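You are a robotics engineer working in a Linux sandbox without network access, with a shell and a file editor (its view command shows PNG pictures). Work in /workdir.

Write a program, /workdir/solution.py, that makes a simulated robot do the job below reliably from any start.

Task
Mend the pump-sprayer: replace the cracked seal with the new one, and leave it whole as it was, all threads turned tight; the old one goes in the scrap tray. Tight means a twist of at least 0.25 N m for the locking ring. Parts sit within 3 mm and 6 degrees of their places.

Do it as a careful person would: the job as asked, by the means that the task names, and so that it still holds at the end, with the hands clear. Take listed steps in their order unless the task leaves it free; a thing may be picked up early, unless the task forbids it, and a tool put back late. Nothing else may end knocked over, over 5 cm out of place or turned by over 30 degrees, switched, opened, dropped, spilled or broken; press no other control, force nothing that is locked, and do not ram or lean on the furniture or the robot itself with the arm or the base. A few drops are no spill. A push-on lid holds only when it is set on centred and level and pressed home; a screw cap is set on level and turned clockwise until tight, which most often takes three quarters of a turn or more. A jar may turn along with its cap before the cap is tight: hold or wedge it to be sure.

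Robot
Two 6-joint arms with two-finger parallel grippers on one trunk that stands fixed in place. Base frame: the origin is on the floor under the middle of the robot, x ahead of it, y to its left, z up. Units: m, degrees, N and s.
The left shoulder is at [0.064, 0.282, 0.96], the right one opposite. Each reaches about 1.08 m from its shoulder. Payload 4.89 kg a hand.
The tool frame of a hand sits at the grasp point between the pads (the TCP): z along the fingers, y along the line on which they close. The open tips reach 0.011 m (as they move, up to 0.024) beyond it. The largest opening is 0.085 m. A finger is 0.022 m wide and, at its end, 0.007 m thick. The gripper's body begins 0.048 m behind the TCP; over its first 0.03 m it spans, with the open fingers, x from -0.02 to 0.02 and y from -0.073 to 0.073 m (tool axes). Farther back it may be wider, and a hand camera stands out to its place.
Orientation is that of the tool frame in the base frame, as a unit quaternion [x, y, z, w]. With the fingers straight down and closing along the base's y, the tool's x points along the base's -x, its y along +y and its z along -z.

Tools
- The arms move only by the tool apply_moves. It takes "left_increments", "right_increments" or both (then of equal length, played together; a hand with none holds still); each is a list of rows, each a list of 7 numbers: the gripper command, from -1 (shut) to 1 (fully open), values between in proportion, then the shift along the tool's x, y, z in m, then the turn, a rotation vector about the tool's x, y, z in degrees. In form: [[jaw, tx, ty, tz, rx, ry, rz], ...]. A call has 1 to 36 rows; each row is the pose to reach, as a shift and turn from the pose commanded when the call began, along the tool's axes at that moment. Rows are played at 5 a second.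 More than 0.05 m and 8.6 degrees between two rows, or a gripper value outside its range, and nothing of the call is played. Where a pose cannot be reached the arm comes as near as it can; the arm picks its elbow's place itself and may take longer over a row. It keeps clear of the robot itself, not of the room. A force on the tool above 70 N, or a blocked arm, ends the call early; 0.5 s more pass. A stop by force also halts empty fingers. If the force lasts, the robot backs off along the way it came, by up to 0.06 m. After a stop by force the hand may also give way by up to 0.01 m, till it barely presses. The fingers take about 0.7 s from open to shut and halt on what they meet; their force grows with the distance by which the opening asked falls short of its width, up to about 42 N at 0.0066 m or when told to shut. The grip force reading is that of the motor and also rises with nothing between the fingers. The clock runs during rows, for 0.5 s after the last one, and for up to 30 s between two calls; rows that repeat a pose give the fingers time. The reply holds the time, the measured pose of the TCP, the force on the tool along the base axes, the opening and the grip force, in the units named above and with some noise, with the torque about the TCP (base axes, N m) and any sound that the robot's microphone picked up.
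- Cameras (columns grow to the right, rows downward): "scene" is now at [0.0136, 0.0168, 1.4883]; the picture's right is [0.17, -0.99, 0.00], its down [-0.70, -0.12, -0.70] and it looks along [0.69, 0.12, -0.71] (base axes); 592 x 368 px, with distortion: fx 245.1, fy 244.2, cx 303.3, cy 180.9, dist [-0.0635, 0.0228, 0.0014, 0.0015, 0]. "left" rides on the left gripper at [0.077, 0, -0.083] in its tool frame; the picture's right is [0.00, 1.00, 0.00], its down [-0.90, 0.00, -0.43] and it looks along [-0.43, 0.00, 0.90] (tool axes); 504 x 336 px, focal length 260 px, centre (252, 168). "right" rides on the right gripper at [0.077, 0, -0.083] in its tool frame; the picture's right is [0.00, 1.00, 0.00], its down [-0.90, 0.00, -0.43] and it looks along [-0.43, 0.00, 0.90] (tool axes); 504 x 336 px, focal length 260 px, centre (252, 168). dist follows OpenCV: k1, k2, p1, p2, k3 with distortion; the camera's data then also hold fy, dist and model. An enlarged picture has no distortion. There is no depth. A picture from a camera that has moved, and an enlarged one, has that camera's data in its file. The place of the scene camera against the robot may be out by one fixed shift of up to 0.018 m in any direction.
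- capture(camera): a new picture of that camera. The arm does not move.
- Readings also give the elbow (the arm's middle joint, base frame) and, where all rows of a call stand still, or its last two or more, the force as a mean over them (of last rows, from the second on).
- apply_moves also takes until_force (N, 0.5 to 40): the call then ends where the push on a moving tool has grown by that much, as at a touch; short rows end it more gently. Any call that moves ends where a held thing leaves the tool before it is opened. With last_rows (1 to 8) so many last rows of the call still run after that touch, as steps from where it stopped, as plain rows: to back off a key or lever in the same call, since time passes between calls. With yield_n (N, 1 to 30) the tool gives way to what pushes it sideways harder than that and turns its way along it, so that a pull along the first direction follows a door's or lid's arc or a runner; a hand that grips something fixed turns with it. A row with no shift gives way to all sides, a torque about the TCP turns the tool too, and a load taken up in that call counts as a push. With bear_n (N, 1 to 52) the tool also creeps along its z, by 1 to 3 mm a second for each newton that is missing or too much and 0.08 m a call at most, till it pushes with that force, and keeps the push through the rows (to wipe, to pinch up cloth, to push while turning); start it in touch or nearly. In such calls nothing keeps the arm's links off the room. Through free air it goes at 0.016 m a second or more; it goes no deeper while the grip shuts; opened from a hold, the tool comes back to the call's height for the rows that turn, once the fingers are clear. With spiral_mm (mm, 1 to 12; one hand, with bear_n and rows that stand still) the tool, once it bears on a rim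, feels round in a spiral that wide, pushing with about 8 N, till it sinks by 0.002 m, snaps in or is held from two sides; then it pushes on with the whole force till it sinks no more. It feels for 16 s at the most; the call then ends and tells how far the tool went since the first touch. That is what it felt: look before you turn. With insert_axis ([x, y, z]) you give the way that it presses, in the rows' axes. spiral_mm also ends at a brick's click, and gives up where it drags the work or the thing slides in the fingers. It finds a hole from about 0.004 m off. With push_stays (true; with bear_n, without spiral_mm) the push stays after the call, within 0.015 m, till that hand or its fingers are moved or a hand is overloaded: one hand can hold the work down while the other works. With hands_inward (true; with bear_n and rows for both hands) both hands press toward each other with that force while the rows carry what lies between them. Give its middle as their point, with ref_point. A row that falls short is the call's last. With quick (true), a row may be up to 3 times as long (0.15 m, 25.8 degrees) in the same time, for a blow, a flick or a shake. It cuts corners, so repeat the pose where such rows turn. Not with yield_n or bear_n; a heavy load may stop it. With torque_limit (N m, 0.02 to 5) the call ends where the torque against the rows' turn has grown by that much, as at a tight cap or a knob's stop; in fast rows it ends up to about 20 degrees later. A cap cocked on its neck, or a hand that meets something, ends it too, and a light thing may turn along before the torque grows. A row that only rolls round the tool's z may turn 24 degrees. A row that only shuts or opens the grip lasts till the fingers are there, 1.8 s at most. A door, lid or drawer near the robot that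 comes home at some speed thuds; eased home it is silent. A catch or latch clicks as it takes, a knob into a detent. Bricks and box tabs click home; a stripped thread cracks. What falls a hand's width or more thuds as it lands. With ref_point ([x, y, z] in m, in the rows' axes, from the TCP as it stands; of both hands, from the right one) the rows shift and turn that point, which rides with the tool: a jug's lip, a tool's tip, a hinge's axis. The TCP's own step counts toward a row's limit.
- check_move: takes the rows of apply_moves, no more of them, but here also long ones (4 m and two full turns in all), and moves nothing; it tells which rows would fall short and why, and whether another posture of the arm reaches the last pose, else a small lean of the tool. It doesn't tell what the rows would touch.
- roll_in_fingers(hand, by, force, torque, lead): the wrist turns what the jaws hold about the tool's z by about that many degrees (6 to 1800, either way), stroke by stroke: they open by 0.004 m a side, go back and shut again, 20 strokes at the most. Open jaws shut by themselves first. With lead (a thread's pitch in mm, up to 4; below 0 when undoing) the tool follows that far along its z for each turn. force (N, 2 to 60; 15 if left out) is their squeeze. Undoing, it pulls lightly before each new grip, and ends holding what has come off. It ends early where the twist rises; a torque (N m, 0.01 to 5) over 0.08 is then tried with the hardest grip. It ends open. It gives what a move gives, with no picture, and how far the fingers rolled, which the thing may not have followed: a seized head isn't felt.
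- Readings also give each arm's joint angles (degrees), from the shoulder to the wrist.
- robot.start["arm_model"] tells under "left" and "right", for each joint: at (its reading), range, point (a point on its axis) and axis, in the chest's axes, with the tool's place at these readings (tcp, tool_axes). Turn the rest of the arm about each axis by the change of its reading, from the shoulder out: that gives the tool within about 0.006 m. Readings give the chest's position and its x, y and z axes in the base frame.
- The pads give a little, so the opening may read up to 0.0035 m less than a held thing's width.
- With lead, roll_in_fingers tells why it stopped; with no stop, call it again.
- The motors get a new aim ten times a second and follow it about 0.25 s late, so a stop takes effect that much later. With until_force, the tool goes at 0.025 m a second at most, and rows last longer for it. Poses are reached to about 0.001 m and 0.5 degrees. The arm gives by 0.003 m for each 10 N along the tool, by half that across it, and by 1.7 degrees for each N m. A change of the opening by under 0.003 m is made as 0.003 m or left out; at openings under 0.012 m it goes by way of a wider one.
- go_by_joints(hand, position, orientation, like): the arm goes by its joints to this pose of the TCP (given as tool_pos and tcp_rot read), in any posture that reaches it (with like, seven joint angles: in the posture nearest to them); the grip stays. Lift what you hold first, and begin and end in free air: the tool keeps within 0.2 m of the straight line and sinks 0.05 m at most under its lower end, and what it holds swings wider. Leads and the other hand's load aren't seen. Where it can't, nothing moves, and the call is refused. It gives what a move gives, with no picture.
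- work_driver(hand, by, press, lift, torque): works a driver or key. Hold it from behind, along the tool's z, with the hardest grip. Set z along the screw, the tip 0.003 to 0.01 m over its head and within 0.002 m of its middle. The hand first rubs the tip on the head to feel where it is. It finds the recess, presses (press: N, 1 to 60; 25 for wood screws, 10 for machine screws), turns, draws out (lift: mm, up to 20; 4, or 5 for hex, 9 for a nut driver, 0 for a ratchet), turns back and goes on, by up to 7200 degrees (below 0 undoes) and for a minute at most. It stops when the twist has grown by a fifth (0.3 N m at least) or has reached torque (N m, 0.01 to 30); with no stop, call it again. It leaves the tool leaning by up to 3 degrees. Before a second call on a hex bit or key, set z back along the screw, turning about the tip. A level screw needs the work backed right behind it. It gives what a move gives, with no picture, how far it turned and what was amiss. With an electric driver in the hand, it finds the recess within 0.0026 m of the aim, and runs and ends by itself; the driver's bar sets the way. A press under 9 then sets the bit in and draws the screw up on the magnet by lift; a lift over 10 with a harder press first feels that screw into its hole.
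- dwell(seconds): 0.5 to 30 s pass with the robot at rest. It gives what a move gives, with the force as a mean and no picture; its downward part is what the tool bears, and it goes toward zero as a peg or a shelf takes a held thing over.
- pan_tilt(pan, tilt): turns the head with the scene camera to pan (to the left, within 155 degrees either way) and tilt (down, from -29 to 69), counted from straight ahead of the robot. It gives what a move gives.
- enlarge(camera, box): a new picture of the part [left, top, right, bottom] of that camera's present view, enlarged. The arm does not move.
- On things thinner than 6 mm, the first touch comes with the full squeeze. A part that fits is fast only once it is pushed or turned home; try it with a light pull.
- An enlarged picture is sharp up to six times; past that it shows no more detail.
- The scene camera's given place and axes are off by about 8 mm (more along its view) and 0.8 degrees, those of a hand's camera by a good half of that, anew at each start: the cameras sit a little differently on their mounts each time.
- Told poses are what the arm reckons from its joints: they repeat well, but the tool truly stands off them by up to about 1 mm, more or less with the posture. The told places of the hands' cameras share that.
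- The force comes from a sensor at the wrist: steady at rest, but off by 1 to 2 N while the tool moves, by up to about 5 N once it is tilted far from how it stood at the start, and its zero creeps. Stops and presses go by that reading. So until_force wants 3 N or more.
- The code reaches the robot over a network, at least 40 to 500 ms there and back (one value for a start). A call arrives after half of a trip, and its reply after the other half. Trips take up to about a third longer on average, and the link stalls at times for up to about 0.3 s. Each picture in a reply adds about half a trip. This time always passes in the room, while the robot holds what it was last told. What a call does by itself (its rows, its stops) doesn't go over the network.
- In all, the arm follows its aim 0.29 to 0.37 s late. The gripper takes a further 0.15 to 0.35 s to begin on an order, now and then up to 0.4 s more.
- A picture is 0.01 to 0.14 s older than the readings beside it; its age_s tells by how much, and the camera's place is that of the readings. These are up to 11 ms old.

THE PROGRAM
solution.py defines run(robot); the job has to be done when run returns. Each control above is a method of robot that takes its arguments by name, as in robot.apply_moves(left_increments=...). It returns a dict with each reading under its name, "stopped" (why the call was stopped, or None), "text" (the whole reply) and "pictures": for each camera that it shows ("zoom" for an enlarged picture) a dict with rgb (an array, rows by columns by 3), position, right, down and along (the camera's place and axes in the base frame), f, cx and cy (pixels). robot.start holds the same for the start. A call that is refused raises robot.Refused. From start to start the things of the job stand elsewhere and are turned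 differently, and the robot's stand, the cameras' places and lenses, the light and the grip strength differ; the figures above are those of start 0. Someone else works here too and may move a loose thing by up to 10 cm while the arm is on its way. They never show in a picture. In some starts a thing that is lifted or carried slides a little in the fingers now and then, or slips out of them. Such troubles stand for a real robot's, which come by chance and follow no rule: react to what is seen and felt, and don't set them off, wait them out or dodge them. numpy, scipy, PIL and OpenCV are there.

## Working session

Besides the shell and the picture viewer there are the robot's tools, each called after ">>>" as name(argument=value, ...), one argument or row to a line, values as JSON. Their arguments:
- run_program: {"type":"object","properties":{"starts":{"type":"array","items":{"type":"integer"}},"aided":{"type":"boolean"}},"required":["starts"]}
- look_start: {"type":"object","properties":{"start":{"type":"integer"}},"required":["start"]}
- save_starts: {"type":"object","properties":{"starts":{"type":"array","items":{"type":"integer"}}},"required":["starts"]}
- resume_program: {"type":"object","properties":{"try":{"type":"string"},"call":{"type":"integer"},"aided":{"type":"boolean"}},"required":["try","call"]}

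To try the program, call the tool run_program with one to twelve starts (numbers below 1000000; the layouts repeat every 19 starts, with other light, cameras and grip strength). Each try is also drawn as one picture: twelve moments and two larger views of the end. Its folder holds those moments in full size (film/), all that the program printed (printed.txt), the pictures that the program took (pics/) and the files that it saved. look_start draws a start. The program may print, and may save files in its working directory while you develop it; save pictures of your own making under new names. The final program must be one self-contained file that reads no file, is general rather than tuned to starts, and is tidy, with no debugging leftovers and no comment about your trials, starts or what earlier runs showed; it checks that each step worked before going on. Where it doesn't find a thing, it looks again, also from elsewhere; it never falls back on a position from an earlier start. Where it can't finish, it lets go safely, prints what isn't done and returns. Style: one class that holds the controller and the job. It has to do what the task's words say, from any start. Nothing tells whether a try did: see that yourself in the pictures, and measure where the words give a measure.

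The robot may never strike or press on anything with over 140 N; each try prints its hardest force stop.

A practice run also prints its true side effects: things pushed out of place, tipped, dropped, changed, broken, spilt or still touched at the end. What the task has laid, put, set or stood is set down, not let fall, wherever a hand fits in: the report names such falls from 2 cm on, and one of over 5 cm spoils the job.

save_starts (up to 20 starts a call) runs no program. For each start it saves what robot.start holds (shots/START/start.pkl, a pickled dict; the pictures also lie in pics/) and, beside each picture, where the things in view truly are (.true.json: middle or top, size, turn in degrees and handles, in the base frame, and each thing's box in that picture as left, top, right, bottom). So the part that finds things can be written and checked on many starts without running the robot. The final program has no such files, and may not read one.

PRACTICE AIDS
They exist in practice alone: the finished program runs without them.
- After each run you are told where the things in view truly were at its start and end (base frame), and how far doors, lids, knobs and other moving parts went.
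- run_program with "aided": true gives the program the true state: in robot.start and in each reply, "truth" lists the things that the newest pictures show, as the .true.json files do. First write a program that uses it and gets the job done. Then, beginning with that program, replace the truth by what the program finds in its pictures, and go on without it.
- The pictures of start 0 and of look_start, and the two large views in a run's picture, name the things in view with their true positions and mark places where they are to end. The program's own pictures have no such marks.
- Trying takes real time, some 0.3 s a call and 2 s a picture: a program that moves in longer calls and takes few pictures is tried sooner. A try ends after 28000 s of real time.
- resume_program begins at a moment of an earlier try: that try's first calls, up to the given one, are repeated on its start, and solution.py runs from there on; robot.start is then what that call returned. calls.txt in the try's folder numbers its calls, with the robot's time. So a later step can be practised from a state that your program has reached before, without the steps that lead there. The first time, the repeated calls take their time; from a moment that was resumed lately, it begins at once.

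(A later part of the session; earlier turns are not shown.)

```bash
cd /workdir && ls && wc -l src/*.py && ls runs | tail -8 && cat mk.sh && cat lg.sh
```

```text
dev.py
e1.py
e10.py
e2.py
e3.py
e4.py
e5.py
e6.py
e7.py
e8.py
e9.py
ed.py
final.py
lg.sh
lib.py
mk.sh
mkres.py
mock.py
pics
rect.py
runs
rv.py
sheet.py
shots
solution.py
src
start0
sv.py
t_cal.py
t_cal2.py
t_carve.py
t_col.py
t_crop.py
t_dbg.py
t_dim.py
t_fit.py
t_map.py
tmp
truths.py
vt.py
  189 src/a_head.py
   96 src/b_model.py
  184 src/c_vision.py
  232 src/d_survey.py
  206 src/e_motion.py
  761 src/f_job.py
 1668 total
078_start400
079_start400
080_start399
080_start410
080_start411
080_start412
080_start413
080_start414
#!/bin/bash
# mk.sh [dev [extra.py]] : build solution.py
cd /workdir; cat src/[a-z]_*.py > final.py
if [ "$1" = dev ]; then cat final.py dev.py $2 > solution.py; else cp final.py solution.py; fi
python3 -c "import ast;ast.parse(open('solution.py').read())"; wc -l final.py
#!/bin/bash
# lg.sh run from_call to_call
awk -v a=${2:-0} -v b=${3:-9999} '$1+0>=a && $1+0<=b' runs/$1/log.txt | grep -vE "> (steady|release|let_go|detect)" | sed 's/ truetilt/ tt/; s/measure //; s/  */ /g' | cut -c1-${4:-200}
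```

```bash
cd /workdir && cat src/a_head.py src/b_model.py
```

```text
"""Mend a pump-sprayer: swap its cracked seal for the new one and put it together again.

The right hand moves the sprayer to where both arms can work and steadies it by its handle, the
left hand takes it apart and puts it together. Every thing is found by its colour in the hand
cameras and measured by fitting its edges just before it is touched.

A frame is a 4 x 4 matrix. A hand's pose is (x, y, z, azimuth, tilt, roll): the fingers point down
with the camera's side toward the azimuth, then lean about the closing line and across it.
"""
import contextlib
import itertools
from collections import namedtuple

import cv2
import numpy as np
from scipy import ndimage
from scipy.optimize import least_squares
from scipy.spatial import cKDTree
from scipy.spatial.transform import Rotation

UP = np.array([0.0, 0.0, 1.0])
HANDS = ('left', 'right')
OTHER = {'left': 'right', 'right': 'left'}
POSE_UNITS = np.array([1000, 1000, 1000, 1, 1, 1])   # turns a pose into mm and degrees

# Least and greatest hue, saturation and value, after white balance.
COLOURS = {
    'yellow': ((40, 0.5, 0.12), (70, 1, 9)),
    'green': ((105, 0.35, 0.06), (165, 1, 9)),
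    'blue': ((200, 0.48, 0.08), (240, 1, 9)),
    'red': ((-12, 0.45, 0.10), (13, 1, 9)),
    'orange': ((12, 0.65, 0.25), (34, 1, 9)),
    'tan': ((21, 0.31, 0.13), (39, 0.9, 9)),
    'white': ((-60, 0, 0.22), (300, 0.26, 9)),
    'grey': ((-60, 0, 0.07), (300, 0.2, 0.9)),
}

# Half sections of the turned parts: colour and (radius, height) corners in mm, anticlockwise.
SEAL = [(14.5, 0), (16.5, 0), (17.5, 2), (17.5, 6), (22.5, 6), (22.5, 14), (14.5, 14)]
SECTIONS = {
    'tank': [('white', [(0, 0), (52, 0), (55, 4), (55, 101), (53, 109), (48, 117), (38, 126),
                        (23.5, 132), (23.5, 150), (18, 150), (18, 130), (0, 130)])],
    'old seal': [('tan', SEAL)],
    'new seal': [('blue', SEAL)],
    'barrel': [('grey', [(0, 0), (11, 0), (13.4, 8), (13.4, 84), (21.5, 84), (21.5, 88), (13.4, 88),
                         (13.4, 104), (10, 104), (10, 30), (0, 30)])],
    'ring': [('green', [(24.5, 0), (28.5, 0), (28.5, 26), (27.7, 30), (14.5, 30), (14.5, 26),
                        (24.5, 26)])],
    'plunger': [('yellow', [(0, 0), (6.5, 0), (9.6, 5), (9.6, 10), (0, 10)]),
                ('white', [(0, 10), (5, 10), (5, 54), (0, 54)]),
                ('yellow', [(0, 54), (6.5, 54), (9.6, 59), (9.6, 68), (13.3, 68), (13.3, 72), (11, 80),
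                            (17, 81), (21, 84), (21, 94), (17.5, 98), (0, 98)])],
}
# The tank's handle, nozzle and trigger: colour, radius and the (x, height) of both ends in mm.
TUBES = [('green', 9, (104, 32), (104, 92)), ('green', 9, (60, 104), (94, 104)),
         ('green', 9, (60, 20), (94, 20)), ('green', 6, (-58, 109), (-86, 118)),
         ('yellow', 7, (-92, 120), (-106, 125)), ('orange', 5, (69, 117), (84, 117))]
BOXES = {'block': ('tan', (0.110, 0.048, 0.050)), 'tray': ('red', (0.100, 0.085, 0.025))}
# The block's holes: place along its length and radius.
HOLES = {'plunger': (-0.028, 0.01125), 'barrel': (0.028, 0.015)}
# Height of each part's lower end over the tank's foot when the sprayer is whole.
SEATS = {'old seal': 0.144, 'new seal': 0.144, 'barrel': 0.074, 'ring': 0.136, 'plunger': 0.110}
# How far above its seat a part is let go, to be screwed or pressed the rest of the way.
PROUD = {'ring': 0.007, 'new seal': 0.003}
# The places that are made for each part.
SITES = {'old seal': ('tank', 'tray'), 'new seal': ('tank',), 'barrel': ('tank', 'block'), 'ring': ('tank',),
         'plunger': ('tank', 'block')}
# Where a part is gripped: height on it, how far beyond the TCP that lies, how far the TCP is from its
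# axis, the openings to come with and to squeeze with, and its width then. The old seal stands too little
# out of the neck for a safe grip across it, so it is taken by its wall.
Grip = namedtuple('Grip', 'height depth aside opening squeeze width')
GRIPS = {
    'plunger': Grip(0.089, 0.007, 0.0, 0.062, 0.0, 0.042),
    'ring': Grip(0.015, 0.009, 0.0, 0.076, 0.0, 0.056),
    'barrel': Grip(0.096, 0.018, 0.0, 0.046, 0.0, 0.027),
    'old seal': Grip(0.010, 0.0185, 0.016, 0.026, 0.0105, 0.013),
    'new seal': Grip(0.010, 0.016, 0.0, 0.062, 0.030, 0.032),
    'tank': Grip(0.155, 0.016, 0.0, 0.078, 0.0, 0.056),
    'neck': Grip(0.143, 0.014, 0.0, 0.070, 0.0, 0.047),
}
FALLEN_GRIPS = {
    'plunger': Grip(0.089, 0.016, 0.0, 0.053, 0.0, 0.042),
    'ring': Grip(0.015, 0.014, 0.0, 0.076, 0.0, 0.056),
    'barrel': Grip(0.086, 0.016, 0.0, 0.053, 0.0, 0.043),
    'old seal': Grip(0.0055, 0.0185, 0.016, 0.026, 0.0105, 0.013),
    'new seal': Grip(0.014, 0.017, 0.0, 0.062, 0.030, 0.032),
}
# By how many degrees a part's axis leans when the part lies on its side.
LYING = {'plunger': 82, 'barrel': 84, 'ring': 90, 'new seal': 90}
SLANT = 38            # tilt of a hand that picks up a fallen part to turn it, degrees
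HANDLE_GRIP = (0.104, 0.0, 0.078, 0.0, 55.0, 0.0)   # hand pose in the tank's frame
# How far off a thing may be when it is measured closely: three shifts in m, three turns in degrees.
CLOSE_UP = {'tank': (0.003, 0.003, 0.001, 0, 0, 0), 'block': (0.003, 0.003, 0.001, 0, 0, 2),
            'tray': (0.003, 0.003, 0.001, 0, 0, 2)}
KNOB = 0.202          # height of the plunger's knob on the whole sprayer, m
PITCH = 0.004         # of the ring's thread, m a turn
THREAD = 0.008        # its length, m
TIGHT = 0.45          # twist that the ring is tightened to, N m
CARRY = 0.022         # how high the sprayer is carried, m

ARM_BASES = {'left': np.array([0.06, 0.42, 0.96]), 'right': np.array([0.06, -0.42, 0.96])}
REACH = 0.80          # from an arm's base to its first wrist joint, m
CELL = 0.0025         # of the map of the counter, m
EDGE_STEP = 0.2       # in the search across an edge, mm


def heading(azimuth):
    """Level unit vector toward an azimuth in degrees."""
    return np.array([np.cos(np.radians(azimuth)), np.sin(np.radians(azimuth)), 0.0])


def bearing(vector):
    """Azimuth of a vector in degrees."""
    return np.degrees(np.arctan2(vector[..., 1], vector[..., 0]))


def wrap(angle):
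    return (angle + 180) % 360 - 180


def upward(height):
    """The change of a hand's pose that raises it."""
    return np.array([0, 0, height, 0, 0, 0])


def frame(position, turn=(0, 0, 0)):
    """Frames from positions and rotation vectors in degrees."""
    position = np.asarray(position, float)
    result = np.zeros(position.shape[:-1] + (4, 4))
    result[..., :3, :3] = Rotation.from_rotvec(turn, degrees=True).as_matrix()
    result[..., :3, 3] = position
    result[..., 3, 3] = 1
    return result


def tool_frame(pose):
    """Frames of the tool at hand poses."""
    pose = np.asarray(pose, float)
    result = frame(pose[..., :3])
    turns = Rotation.from_euler('ZYX', pose[..., 3:].reshape(-1, 3) + (0, 0, 180), degrees=True)
    result[..., :3, :3] = turns.as_matrix().reshape(pose.shape[:-1] + (3, 3))
    return result


def levelled(where):
    """A frame set upright, if it leans by no more than a measurement may be out."""
    return frame(where[:3, 3], UP * bearing(where[:3, 0])) if where[2, 2] > np.cos(np.radians(2.5)) else where


def apply(frames, points):
    """Carry points out of one frame, or out of each of several."""
    return points @ np.swapaxes(frames[..., :3, :3], -1, -2) + frames[..., None, :3, 3]


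def circle(radius, height, count):
    angle = (np.arange(count) + 0.5) * 2 * np.pi / count
    return np.column_stack([radius * np.cos(angle), radius * np.sin(angle), np.full(count, height)])


def line(start, end, spacing):
    count = int(np.linalg.norm(np.subtract(end, start)) / spacing) + 2
    return np.linspace(start, end, count)


class SprayerMender:
    """Drives the robot, keeps a model of what is on the counter, and does the job."""

    def __init__(self, robot):
        self.robot = robot
        self.readings = robot.start
        self.openings = {hand: self.read(hand, 'gripper_width') for hand in HANDS}   # as they are asked for
        self.widths = dict(self.openings)                     # as they came to be at the last grip
        self.mounts = {hand: np.eye(4) for hand in HANDS}     # true camera in the told camera's frame
        pictures = robot.start['pictures'].items()
        self.gains = {camera: self.white_balance(picture) for camera, picture in pictures}
        self.lenses = {camera: {'f': picture['f'], 'centre': (picture['cx'], picture['cy']),
                                'size': np.array(picture['rgb'].shape[1::-1])} for camera, picture in pictures}
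        self.brackets = {}                                    # told camera in the tool's frame
        self.shapes = {name: self.turned_shape(name) for name in SECTIONS}
        self.shapes.update({name: self.box_shape(name) for name in BOXES})
        self.places = {}                                      # thing: (what it rides on, frame on that)
        self.steadying = False                                # whether the right hand holds the handle
        self.stand = np.eye(4)                                # where the tank was put to be worked on
        self.counter = 0.0                                    # height of the counter
        x, y = np.meshgrid(np.arange(0.1, 1.2, CELL), np.arange(-0.7, 0.7, CELL), indexing='ij')
        self.cells = np.dstack([x, y, np.zeros_like(x)])
        self.room = np.zeros_like(x)                          # distance of each cell from the counter's end
        self.fixtures = np.zeros((0, 3))                      # points on whatever stands beyond it

    # ------------------------------------------------------------------ models of the things

    @staticmethod
    def turned_shape(name):
        """Surface points, sharp rims, side walls and the filled section of a turned part."""
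        shape = {'skin': [], 'rims': [], 'walls': [], 'tubes': [], 'section': np.zeros((640, 240), np.uint8)}
        for colour, corners in SECTIONS[name]:
            cv2.fillPoly(shape['section'], [np.int32(np.array(corners) * 4)], 1)
            corners = np.array(corners) / 1000
            for before, here, after in zip(np.roll(corners, 1, 0), corners, np.roll(corners, -1, 0)):
                normals = [np.array([d[1], -d[0]]) / np.hypot(*d) for d in (here - before, after - here)]
                if here[0] > 0 and np.linalg.det(normals) > 0.4:
                    out = (normals[0] + normals[1]) * 0.0005
                    shape['rims'].append((colour, circle(*here, 48), circle(*here + out, 48),
                                          np.cross(UP, circle(1, 0, 48))))
                if normals[1][0] > 0.5 and np.hypot(*(after - here)) > 0.003:
                    shape['walls'].append((colour, line(here, after, 0.0015)[1:-1], normals[1]))
                for radius, height in line(here, after, 0.005)[:-1] if normals[1][0] > -0.5 else []:
                    shape['skin'].append((colour, circle(radius, height, int(radius * 1200) + 1)))
        for colour, radius, start, end in TUBES if name == 'tank' else []:
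            start, end = (np.array([x, 0, height]) / 1000 for x, height in (start, end))
            ball = np.vstack([np.eye(3), -np.eye(3)]) * radius / 1000
            shape['skin'] += [(colour, centre + ball) for centre in line(start, end, 0.006)]
            if colour == 'green':
                shape['tubes'].append((colour, radius / 1000, start, end))
        return shape

    @staticmethod
    def box_shape(name):
        """Surface points and sharp rims of the block or the tray."""
        colour, (length, width, height) = BOXES[name]
        corners = np.array([(1, 1, 0), (-1, 1, 0), (-1, -1, 0), (1, -1, 0)]) * (length, width, 0) / 2
        shape = {'skin': [], 'rims': [], 'walls': [], 'tubes': []}
        for start, end in zip(corners, np.roll(corners, -1, 0)):
            side = line(start, end, 0.005)[1:-1]
            shape['skin'] += [(colour, side + UP * level) for level in line(0, height, 0.012)]
            for inset in (0, 0.003) if name == 'tray' else (0,):
                top = side[1:-1] * (1 - 2 * inset / np.array([length, width, 1])) + UP * height
                shape['rims'].append((colour, top, top + UP * 0.001, np.tile(end - start, (len(top), 1))))
        for x, radius in HOLES.values() if name == 'block' else []:
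            rim = circle(radius, height, 48) + (x, 0, 0)
            shape['rims'].append((colour, rim, rim + UP * 0.001, np.cross(UP, circle(1, 0, 48))))
            shape['skin'] += [(tint, circle(radius + margin, height, 24) + (x, 0, 0))
                              for tint, margin in ((colour, 0.002), ('dark', -0.002))]
        return shape

    def resting(self, name, lean):
        """Frame of a thing that rests on the origin with its top leaning toward x by so many degrees."""
        points = np.vstack([patch for _, patch in self.shapes[name]['skin']])
        turn = frame((0, 0, 0), (0, lean, 0))
        return frame((-turn[0, 2] * points[:, 2].max() / 2, 0, -apply(turn, points)[:, 2].min())) @ turn

    def fallen(self, name):
        """Whether a part is far from upright, where it rests or in the hand."""
        parent, offset = self.places[name]
        return (-offset[2, 2] if parent in HANDS else offset[2, 2]) < np.cos(np.radians(27))

    def where(self, name):
        """Frame of a thing or a hand in the base frame."""
        if name in HANDS:
            return tool_frame(self.pose(name))
        parent, offset = self.places[name]
        return offset if parent is None else self.where(parent) @ offset

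    def attach(self, name, parent, where=None):
        """Note that a thing rides on another one or a hand, or with no parent stands by itself."""
        where = self.where(name) if where is None else where
        self.places[name] = (parent, where if parent is None else np.linalg.inv(self.where(parent)) @ where)

    def group(self, name):
        """A thing and all that rides on it."""
        riders = [other for other, (parent, _) in self.places.items() if parent == name]
        return [name] + [member for other in riders for member in self.group(other)]

    def skin(self, names):
        """Surface points of things in the base frame, and the colour of each."""
        points, colours = [np.zeros((0, 3))], []
        for name in names:
            where = self.where(name)
            for colour, patch in self.shapes[name]['skin']:
                points.append(apply(where, patch))
                colours += [colour] * len(patch)
        return np.vstack(points), np.array(colours)

    def inside(self, name, points):
        """Which points lie in a thing's solid body."""
        local = apply(np.linalg.inv(self.where(name)), points)
        if name in BOXES:
            size = np.array(BOXES[name][1])
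            return (name == 'block') & (np.abs(local - UP * size / 2) < size / 2).all(-1)
        section = self.shapes[name]['section']
        row = np.rint(local[..., 2] * 4000).astype(int)
        column = np.rint(np.hypot(local[..., 0], local[..., 1]) * 4000).astype(int)
        near = (row >= 0) & (row < section.shape[0]) & (column < section.shape[1])
        return near & (section[row * near, column * near] > 0)
```

```bash
cd /workdir && cat src/c_vision.py src/d_survey.py
```

```text
    # ------------------------------------------------------------------ pictures

    @staticmethod
    def white_balance(picture):
        """Gains that make the palest of a picture's bright parts neutral."""
        pixels = cv2.blur(picture['rgb'].astype(np.float32) / 255, (5, 5)).reshape(-1, 3)
        pixels = pixels[pixels.max(1) < 0.95]
        pixels = pixels[pixels.max(1) >= np.percentile(pixels.max(1), 70)]
        paleness = pixels.min(1) / pixels.max(1)
        white = np.median(pixels[paleness >= np.percentile(paleness, 70)], axis=0)
        return white.mean() / white

    def colour_masks(self, camera, picture):
        """A picture, balanced and smoothed, and where it shows each of the known colours."""
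        rgb = cv2.GaussianBlur(picture['rgb'].astype(np.float32) / 255 * self.gains[camera], (0, 0), 0.8)
        hsv = cv2.cvtColor(rgb, cv2.COLOR_RGB2HSV)
        hsv[..., 0] = (hsv[..., 0] + 60) % 360 - 60
        masks = {name: ((hsv >= low) & (hsv <= high)).all(-1) for name, (low, high) in COLOURS.items()}
        grey, window = np.sqrt(rgb).mean(2), (max(3, int(picture['f'] / 80)),) * 2
        masks['plain white'] = masks['white'] & (cv2.blur(grey ** 2, window) - cv2.blur(grey, window) ** 2 < 0.02 ** 2)
        masks['dark'] = hsv[..., 2] < 0.6 * ndimage.maximum_filter(hsv[..., 2], int(picture['f'] / 12))
        return rgb, masks

    def develop(self, hand, picture):
        """A hand camera's picture with its calibrated place, its colour masks and the hand's state."""
        left, _, right = np.linalg.svd(np.column_stack([picture[k] for k in ('right', 'down', 'along')]))
        told = frame(picture['position'])
        told[:3, :3] = left @ right
        rgb, masks = self.colour_masks(hand, picture)
        self.brackets[hand] = np.linalg.inv(self.where(hand)) @ told
        return {'hand': hand, 'told': told, 'f': picture['f'], 'centre': (picture['cx'], picture['cy']),
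                'image': np.sqrt(rgb), 'masks': masks, 'raw': picture['rgb'],
                'tool': self.where(hand), 'opening': self.read(hand, 'gripper_width')}

    def camera(self, view):
        """Calibrated frame of the camera that took a view."""
        return view['told'] @ self.mounts[view['hand']]

    def project(self, view, points):
        """Pixel coordinates (array indices) of points; far outside the picture when behind it."""
        local = apply(np.linalg.inv(self.camera(view)), points)
        return local[..., :2] / np.maximum(local[..., 2:], 1e-4) * view['f'] + view['centre'] - 0.5

    @staticmethod
    def sample(image, pixels):
        """Values of an image at pixel coordinates, not a number outside it."""
        flat = np.clip(pixels, -9, 9999).astype(np.float32).reshape(-1, 2)
        padded = np.resize(flat, (len(flat) // 1024 + 1, 1024, 2))
        values = cv2.remap(np.asarray(image, np.float32), padded, None, cv2.INTER_LINEAR, borderValue=(np.nan,) * 4)
        return values.reshape(-1, *image.shape[2:])[:len(flat)].reshape(pixels.shape[:-1] + image.shape[2:])

    def capture(self, hand):
        return self.develop(hand, self.robot.capture(camera=hand)['pictures'][hand])

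    def enlarge(self, hand, points):
        """A view of the part of a hand camera's picture that holds these points."""
        size = self.lenses[hand]['size']
        pixels = self.project(dict(self.lenses[hand], hand=hand, told=self.where(hand) @ self.brackets[hand]), points)
        share = np.clip((np.ptp(pixels, axis=0) + 36) / size, 0.2, 1).max()
        if share > 0.85:
            return self.capture(hand)
        corner = np.clip((pixels.min(0) + pixels.max(0) - share * size) / 2, 0, size * (1 - share))
        box = [int(value) for value in (*corner, *corner + share * size)]
        return self.develop(hand, self.robot.enlarge(camera=hand, box=box)['pictures']['zoom'])

    def silhouette(self, view, bodies):
        """The pixels of a view that these bodies cover; each is the hull of some points."""
        covered = np.zeros(view['raw'].shape[:2], np.uint8)
        for points in bodies:
            cv2.fillConvexPoly(covered, cv2.convexHull(np.int32(self.project(view, points).clip(-3000, 3000))), 1)
        return covered > 0

    def hidden(self, eye, points, things, skip=0):
        """Which points these things hide from an eye, not counting the first `skip` mm of the way."""
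        sight = (eye - points) / np.linalg.norm(eye - points, axis=1, keepdims=True)
        steps = np.r_[np.arange(skip, 20), np.arange(20, 110, 2), np.arange(110, 300, 8)] / 1000
        rays = points[:, None] + sight[:, None] * steps[:, None]
        return np.any([self.inside(name, rays).any(-1) for name in things], axis=0)

    def visible(self, view, points, skip=0):
        """Which points are in the picture and hidden neither by a known thing nor by the fingers."""
        pixels = self.project(view, points)
        framed = ((pixels > 2) & (pixels < np.array(view['raw'].shape[1::-1]) - 3)).all(-1)
        eye = self.camera(view)[:3, 3]
        distance = np.linalg.norm(points - eye, axis=1, keepdims=True)
        shares = np.minimum(np.arange(0.05, 0.17, 0.002), distance - 0.002) / distance
        rays = eye + (points - eye)[:, None] * shares[..., None]
        x, y, z = np.moveaxis(apply(np.linalg.inv(view['tool']), rays), -1, 0)
        gap, back = np.abs(y) - view['opening'] / 2, self.fingertip(view['opening']) - z
        finger = ((np.abs(x) < 0.012) & (back > -0.001) & (back < 0.08)
                  & (gap > 0) & (gap < 0.011 + 0.5 * np.maximum(back - 0.02, 0)))
        return framed & ~finger.any(-1) & ~self.hidden(eye, points, self.places, skip)

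    def outline(self, view, names):
        """Points on the edges of things that a view should show, their directions and colours."""
        edges = []
        for name in names:
            where, shape = self.where(name), self.shapes[name]
            eye = apply(np.linalg.inv(where), self.camera(view)[None, :3, 3])[0]
            pieces = list(shape['rims'])
            for (colour, wall, normal), side in itertools.product(shape['walls'], (-1, 1)):
                cosine = (wall[0, 0] - normal[1] * (eye[2] - wall[0, 1]) / normal[0]) / np.hypot(*eye[:2])
                if abs(cosine) < 0.98:
                    plane = np.array([heading(bearing(eye) + side * np.degrees(np.arccos(cosine))), UP])
                    pieces.append((colour, wall @ plane, (wall + normal * 0.0007) @ plane,
                                   np.tile((-normal[1], normal[0]) @ plane, (len(wall), 1))))
            for colour, radius, start, end in shape['tubes']:
                across = np.cross(end - start, eye - start)
                core = line(start, end, 0.002)
                for out in np.outer((-1, 1), across / np.linalg.norm(across)):
                    pieces.append((colour, core + out * radius, core, np.tile(end - start, (len(core), 1))))
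            edges += [(apply(where, on), apply(where, off), along @ where[:3, :3].T, [colour] * len(on))
                      for colour, on, off, along in pieces]
        on, off, along, colours = (np.concatenate(column) for column in zip(*edges))
        seen = self.visible(view, off)
        return on[seen], along[seen] / np.linalg.norm(along[seen], axis=1, keepdims=True), colours[seen]

    def edge_evidence(self, view, names, pivot, reach):
        """For each expected edge point: how much the picture looks like that edge at each offset across
        it, and how far a shift (m) or a tilt (degrees) of the pivot frame carries it. Offsets
        count in mm, or in steps of two pixels where those are longer."""
        points, along, colours = self.outline(view, names)
        pixels = self.project(view, points)
        tangent = self.project(view, points + along * 1e-4) - pixels
        tangent /= np.linalg.norm(tangent, axis=1, keepdims=True)
        distance = np.linalg.norm(points - self.camera(view)[:3, 3], axis=1, keepdims=True)
        scale = np.maximum(view['f'] / distance / 1000, 2)
        normal = tangent[:, ::-1] * (1, -1)
        motions = [np.tile(axis, (len(points), 1)) for axis in pivot[:3, :3].T]
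        motions += [np.cross(axis, points - pivot[:3, 3]) * np.pi / 180 for axis in pivot[:3, :3].T]
        gain = np.column_stack([((self.project(view, points + motion * 1e-4) - pixels) * normal).sum(1)
                                for motion in motions]) * 1e4 / scale
        offsets = np.arange(-reach, reach + 0.01, EDGE_STEP)
        across = pixels[:, None] + (normal * scale)[:, None] * offsets[:, None]
        strips = [across[:, :, None] + (normal * side)[:, None, None]
                  + tangent[:, None, None] * np.array([-2, 0, 2])[:, None] for side in (-1, 1, -3, 3)]
        near, far = (self.sample(view['image'], strip).mean(2) for strip in strips[:2])
        step = np.linalg.norm(near - far, axis=-1)
        coloured = np.zeros_like(step)
        for colour in set(colours):
            rows = colours == colour
            sides = [self.sample(view['masks'][colour], strip[rows]).mean(2) for strip in strips[2:]]
            coloured[rows] = np.maximum(*sides) ** 2
        evidence = np.nan_to_num(coloured * step ** 2 / (step ** 2 + 0.025 ** 2))
        peak = np.nan_to_num(step) * (evidence > 0.2)
        ridge = (peak >= ndimage.maximum_filter1d(peak, 5, axis=1)) * evidence
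        return ridge, gain

    def fit(self, name, views, spread, pivot=None):
        """Move a thing's model till its edges lie on those in the views, starting within about `spread`
        (three shifts in m, three tilts in degrees) along the pivot's axes. Returns the share of the
        expected edges that were found."""
        names = self.group(name)
        spread = np.maximum(spread, 1e-6)
        moved = np.zeros(6)
        random = np.random.default_rng(0)
        for width in (1.0, 0.4, 0.15, 0.06, 0.03):
            about = self.where(name) if pivot is None else pivot
            reach = 2 + round(2500 * spread[:3].max() * width)
            ridge, gain = (np.vstack(part) for part in
                           zip(*[self.edge_evidence(view, names, about, reach) for view in views]))
            if len(ridge) < 25:
                return 0.0
            blur = 0.25 + 0.5 * width
            offsets = np.arange(ridge.shape[1]) * EDGE_STEP - reach
            closeness = -0.5 * (np.arange(-12, 13) * EDGE_STEP / blur) ** 2
            response = np.exp(ndimage.grey_dilation(np.log(ridge + 1e-9), structure=closeness[None], mode='nearest'))
            best = np.zeros(6)
            for shrink in (1, 0.4, 0.15):
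                trials = np.vstack([best, best + random.normal(size=(700, 6)) * spread * width * shrink])
                index = np.rint((trials @ gain.T + reach) / EDGE_STEP).clip(0, len(offsets) - 1).astype(int)
                support = response[np.arange(len(gain)), index].mean(1)
                best = trials[np.argmax(support - 0.004 * (((moved + trials) / spread) ** 2).sum(1))]
            for _ in range(4):
                weight = ridge * np.exp(-0.5 * ((offsets - (gain @ best)[:, None]) / blur) ** 2)
                found, weight = offsets[weight.argmax(1)], weight.max(1)
                normal = gain.T * weight
                best = np.linalg.solve(normal @ gain + np.diag(spread ** -2.0), normal @ found - moved / spread ** 2)
            moved += best
            shift = about @ frame(best[:3], best[3:]) @ np.linalg.inv(about)
            self.attach(name, self.places[name][0], shift @ self.where(name))
        near = np.abs(offsets - (gain @ best)[:, None]) < 0.7
        return float(((ridge * near).max(1) > 0.3).mean())

    def agreement(self, views, frames, points, colours):
        """For each frame and each of a thing's points, how far the views show its colour there."""
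        if len(frames) > 2000:
            return np.vstack([self.agreement(views, half, points, colours) for half in np.array_split(frames, 2)])
        carried = apply(frames, points)
        agreeing, seen = np.zeros(carried.shape[:2]), np.ones(carried.shape[:2])
        for view in views:
            pixels = self.project(view, carried)
            for colour in set(colours):
                values = self.sample(view['masks'][colour], pixels[:, colours == colour])
                agreeing[:, colours == colour] += np.nan_to_num(values)
                seen[:, colours == colour] += np.isfinite(values)
        return agreeing / seen

    def excusing(self, view, name):
        """A view without what may hide a thing or pass for it: the fingers, their load, the tank, the block."""
        tip, half = self.fingertip(view['opening']), view['opening'] / 2
        finger = np.array([(x, half + y, z) for x in (-0.018, 0.018)
                           for y, z in ((0, tip), (0.012, tip), (-0.025, -0.06), (0.04, -0.05))])
        covers = [apply(view['tool'], finger * (1, side, 1)) for side in (-1, 1)]
        covers += [self.skin([part])[0] for part in self.held(view['hand']) if part != name]
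        if name != 'tank':
            covers.append(apply(self.where('tank'), np.vstack([circle(0.055, h, 24) for h in (0, 0.11)])))
        if name == 'old seal':
            covers.append(self.skin(['block'])[0])
        covered = self.silhouette(view, covers)
        masks = {colour: np.where(covered & ~(mask & (colour == 'blue')), np.float16('nan'), mask)
                 for colour, mask in view['masks'].items()}
        return dict(view, masks=masks)

    def search(self, name, views, spots, lean):
        """Put a thing's model, leaning by so many degrees, on the one of these spots where its colours
        best match the views. Returns that spot."""
        random = np.random.default_rng(0)
        views = [self.excusing(view, name) for view in views]
        rest = self.resting(name, lean)
        self.attach(name, None, rest)
        points, colours = self.skin(self.group(name))
        eyes = np.array([(0, 0.3, 0.6), (0, -0.3, 0.6)])
        outer = ~np.all([self.hidden(eye, points, self.group(name), skip=3) for eye in eyes], 0)
        weight = np.array([np.sum(outer & (colours == colour)) + 10.0 for colour in colours]) ** -0.7 * outer
        chosen = random.choice(len(points), 100, p=weight / weight.sum())
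        points, colours = points[chosen], colours[chosen]
        halo = circle(np.hypot(*points[:, :2].T).max() + 0.03, 0, 12)
        points, colours = np.vstack([points, halo]), np.r_[colours, [self.shapes[name]['skin'][0][0]] * 12]
        votes = np.r_[np.full(100, 1 / 100), np.full(12, -0.5 / 12)]

        def frames(trials):
            return frame(np.column_stack([trials[:, :2], np.full(len(trials), self.counter)]),
                         trials[:, 2:] * UP)

        def best(trials, count):
            return trials[np.argsort(-self.agreement(views, frames(trials), points, colours) @ votes)[:count]]

        def turned(places, yaws):
            return np.array([(*place[:2], yaw) for place in places for yaw in yaws])

        trials = best(turned(spots, range(0, 360, 30) if lean else range(0, 180, 45) if name in BOXES else (0,)), 30)
        trials = best(turned(trials, range(0, 360, 6)), 20)
        for step in (0.004, 0.002, 0.001):
            nearby = trials + random.normal(size=(60, len(trials), 3)) * step * (1, 1, 1000)
            nearby[::3] += (0, 0, 180)
            trials = best(np.vstack([trials, *nearby]), 20)
        self.attach(name, None, frames(trials[:1])[0] @ rest)
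        return frames(trials[:1])[0, :3, 3]

    def orient(self, views):
        """Turn the tank's model till its handle and nozzle lie on those in the views; tell whether they do."""
        points, colours = zip(*[(point, colour) for colour, _, start, end in TUBES for point in
                                line((start[0], 0, start[1]), (end[0], 0, end[1]), 4) / 1000])
        frames = self.where('tank') @ frame(np.zeros((180, 3)), np.outer(np.arange(180) * 2, UP))
        points, colours = apply(frames, np.array(points)), np.array(colours)
        hits, seen = np.zeros(180), np.zeros(180)
        for view in views:
            visible = self.visible(view, points.reshape(-1, 3)).reshape(180, -1)
            for colour in set(colours):
                values = self.sample(view['masks'][colour], self.project(view, points[:, colours == colour]))
                hits += (np.nan_to_num(values) * visible[:, colours == colour]).sum(1)
            seen += visible.sum(1)
        best = np.argmax(ndimage.gaussian_filter1d(hits - 0.4 * seen, 1.5, mode='wrap'))
        self.attach('tank', None, frames[best])
        return hits[best] > max(0.45 * seen[best], 12)

    def coloured_share(self, name, views, white='white'):
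        """The share of a thing's visible points that have their colour within a millimetre in the views."""
        points, colours = self.skin(self.group(name))
        stride = min(3, len(points) // 300 + 1)
        points, colours = points[::stride], np.where(colours == 'white', white, colours)[::stride]
        values = []
        for view in views:
            seen = self.visible(view, points, skip=2)
            for colour in set(colours[seen]):
                around = points[seen & (colours == colour), None] + circle(0.001, 0, 4)
                values.extend(np.nan_to_num(self.sample(view['masks'][colour], self.project(view, around))).max(1))
        return np.mean(values) if len(values) > 15 else 0.0

    def measure(self, name, views, spread=(0.003, 0.003, 0.001, 0, 0, 3), least=0.5):
        """Fit a thing's model to the views and tell whether the thing is really there. If it isn't, the
        model stays as it was. The empty block is also tried the other way round, a loose part upside down."""
        parent, offset = self.places[name]
        start, ways, outcomes = levelled(offset).copy(), [(np.eye(4), 0)], []
        if name in CLOSE_UP:
            start[2, 3] = self.counter
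        if self.group(name) == ['block']:
            ways.append((frame((0, 0, 0), UP * 180), 0))
        if name in SITES and parent in (None, 'tray'):
            ways.append((frame((0, 0, 0), UP * 180) @ self.resting(name, 180), 0.08))
        for turn, handicap in ways:
            self.places[name] = (parent, start @ turn)
            outcomes.append((self.fit(name, views, spread) - handicap, self.places[name]))
        edges, self.places[name] = max(outcomes, key=lambda outcome: outcome[0])
        if (edges > least and self.coloured_share(name, views) > 0.55
                and (name != 'tank' or self.coloured_share(name, views, 'plain white') > 0.35)):
            return True
        self.places[name] = (parent, offset)
        return False

    def measure_held(self, name, view):
        """Find how a part lies in the fingers, where it may have slid; tell whether that worked."""
        hand, offset = self.places[name]
        squash, across = np.eye(4), offset[1, :3]
        if name == 'new seal':
            squash[:3, :3] -= np.outer(across, across) * (1 - view['opening'] / 0.045)
        best, grip = (0.5, offset), frame(UP * GRIPS[name].depth)
        for slide, turn in ((0, 0), *itertools.product((-0.006, 0, 0.006), (-14, 0, 14))):
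            self.places[name] = (hand, grip @ frame(UP * slide, (0, turn, 0)) @ np.linalg.inv(grip) @ offset @ squash)
            edges = self.fit(name, [view], (0.003, 0.0007, 0.003, 1, 5, 1), self.where(hand) @ grip)
            if edges > best[0] and self.coloured_share(name, [view]) > 0.5:
                best = (edges, self.places[name][1] @ np.linalg.inv(squash))
            if best[0] > 0.78:
                break
        self.places[name] = (hand, best[1])
        return best[0] > 0.5

    def detect(self, name, views, spots):
        """Search the views for a thing that stands or lies at one of these spots; tell whether it is there."""
        before = self.places[name]
        spread = (0.003, 0.003, 0.001, 0, 0, 3) if name in CLOSE_UP else (0.003, 0.003, 0.003, 2, 2, 0)
        least = 0.5 if name in CLOSE_UP else 0.8 if name == 'old seal' else 0.62   # a counter may have tan flecks
        for lean in sorted({0, LYING.get(name, 0)}):
            untried = spots
            for _ in range(3):
                if len(untried) == 0:
                    break
                spot = self.search(name, views, untried, lean)
                if not lean:
                    self.fit(name, views, spread)
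                    spot = self.search(name, views, self.where(name)[None, :3, 3], lean)
                if (name != 'tank' or self.orient(views)) and self.measure(name, views, spread, least):
                    return True
                untried = untried[np.linalg.norm(untried - spot, axis=1) > 0.04]
        self.places[name] = before
        return False

    # ------------------------------------------------------------------ calibration and the map

    def calibrate(self, hand, views, doubt):
        """Find a camera's true mount from the counter's pattern, as seen from several sides, and the
        counter's height, which may be off by `doubt`. False if the views have too little in common."""
        features = []
        for view in views:
            grey = cv2.normalize(view['image'].mean(2), None, 0, 255, cv2.NORM_MINMAX).astype(np.uint8)
            marks, looks = cv2.SIFT_create(3000, contrastThreshold=0.015,
                                           enable_precise_upscale=True).detectAndCompute(grey, None)
            if len(marks) > 30:
                flat = (np.array([mark.pt for mark in marks]) + 0.5 - view['centre']) / view['f']
                features.append((view['told'], np.column_stack([flat, np.ones(len(flat))]), looks))
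        pairs = []
        for (told_a, rays_a, looks_a), (told_b, rays_b, looks_b) in itertools.combinations(features, 2):
            index = np.array([(a.queryIdx, a.trainIdx) for a, b in cv2.BFMatcher().knnMatch(looks_a, looks_b, 2)
                              if a.distance < 0.8 * b.distance])
            if len(index) >= 20:
                a, b = rays_a[index[:, 0]], rays_b[index[:, 1]]
                flat = cv2.findHomography(a[:, :2], b[:, :2], cv2.RANSAC, 0.005)[1].ravel() > 0
                if flat.sum() >= 20:
                    pairs.append((told_a, a[flat], told_b, b[flat]))
        if len(pairs) < 4:
            return False

        def on_counter(x, told, rays):
            camera = told @ frame(x[:3], x[3:6])
            rays = rays @ camera[:3, :3].T
            return camera[:2, 3] + rays[:, :2] * (self.counter + doubt * x[6] - camera[2, 3]) / rays[:, 2:]

        def misfit(x):
            gaps = [(on_counter(x, *pair[:2]) - on_counter(x, *pair[2:])).ravel() / 0.0007
                    * min(1, np.sqrt(60 / len(pair[1]))) for pair in pairs]
            return np.concatenate(gaps + [x[:3] / 0.005, x[3:6] / 0.6, x[6:]])

        result = least_squares(misfit, np.zeros(7), loss='soft_l1', x_scale=(0.001,) * 3 + (0.06,) * 4)
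        if np.median(np.abs(result.fun)) > 1:
            return False
        self.mounts[hand] = frame(result.x[:3], result.x[3:6])
        self.counter += doubt * result.x[6]
        return True

    def bare_counter(self, views):
        """The map's cells where two views of one camera show the same pattern at the counter's height."""
        def local(image):
            return cv2.blur(image, (11, 11))

        patterns = []
        for view in views:
            grey = self.sample(view['image'].mean(2), self.project(view, self.cells + UP * self.counter))
            pattern = np.nan_to_num(grey - ndimage.uniform_filter(np.nan_to_num(grey), 7))
            patterns.append(pattern * ndimage.binary_erosion(np.isfinite(grey), iterations=4))
        bare = np.zeros(self.room.shape, bool)
        for (view_a, a), (view_b, b) in itertools.combinations(zip(views, patterns), 2):
            if view_a['hand'] == view_b['hand']:
                alike = local(a * b) / np.sqrt((local(a * a) + 1e-4) * (local(b * b) + 1e-4))
                bare |= ndimage.binary_opening(alike > 0.55, iterations=6)
        labels = ndimage.label(bare)[0]
        largest = labels == np.argmax(np.bincount(labels.ravel(), minlength=2)[1:]) + 1
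        return ndimage.binary_erosion(ndimage.binary_fill_holes(largest), iterations=5)

    def chart(self, bare):
        """Note how much room there is at each cell, and take whatever lies behind the counter's
        free part, such as a wall or a leaflet, to rise steeply from it."""
        things = cKDTree(self.skin(self.places)[0][:, :2])
        under = things.query(self.cells[..., :2], distance_upper_bound=0.02)[0] < 1
        free = ndimage.binary_fill_holes(ndimage.binary_closing(bare | under, iterations=8))
        self.room = ndimage.distance_transform_edt(free) * CELL
        beyond = ndimage.distance_transform_edt(~free) * CELL
        behind = np.maximum.accumulate(free, axis=0) & ~free & (beyond < 0.25)
        heights = self.counter + np.minimum(2.5 * beyond, 0.28)
        self.fixtures = (self.cells + UP * heights[..., None])[::3, ::3][behind[::3, ::3]]

    def spots(self, room, near=None, within=1.0, every=4):
        """Places on the counter with that much room, within some distance of a point."""
        spots = self.cells[::every, ::every][self.room[::every, ::every] >= room] + UP * self.counter
        return spots if near is None else spots[np.linalg.norm((spots - near)[:, :2], axis=1) < within]
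```

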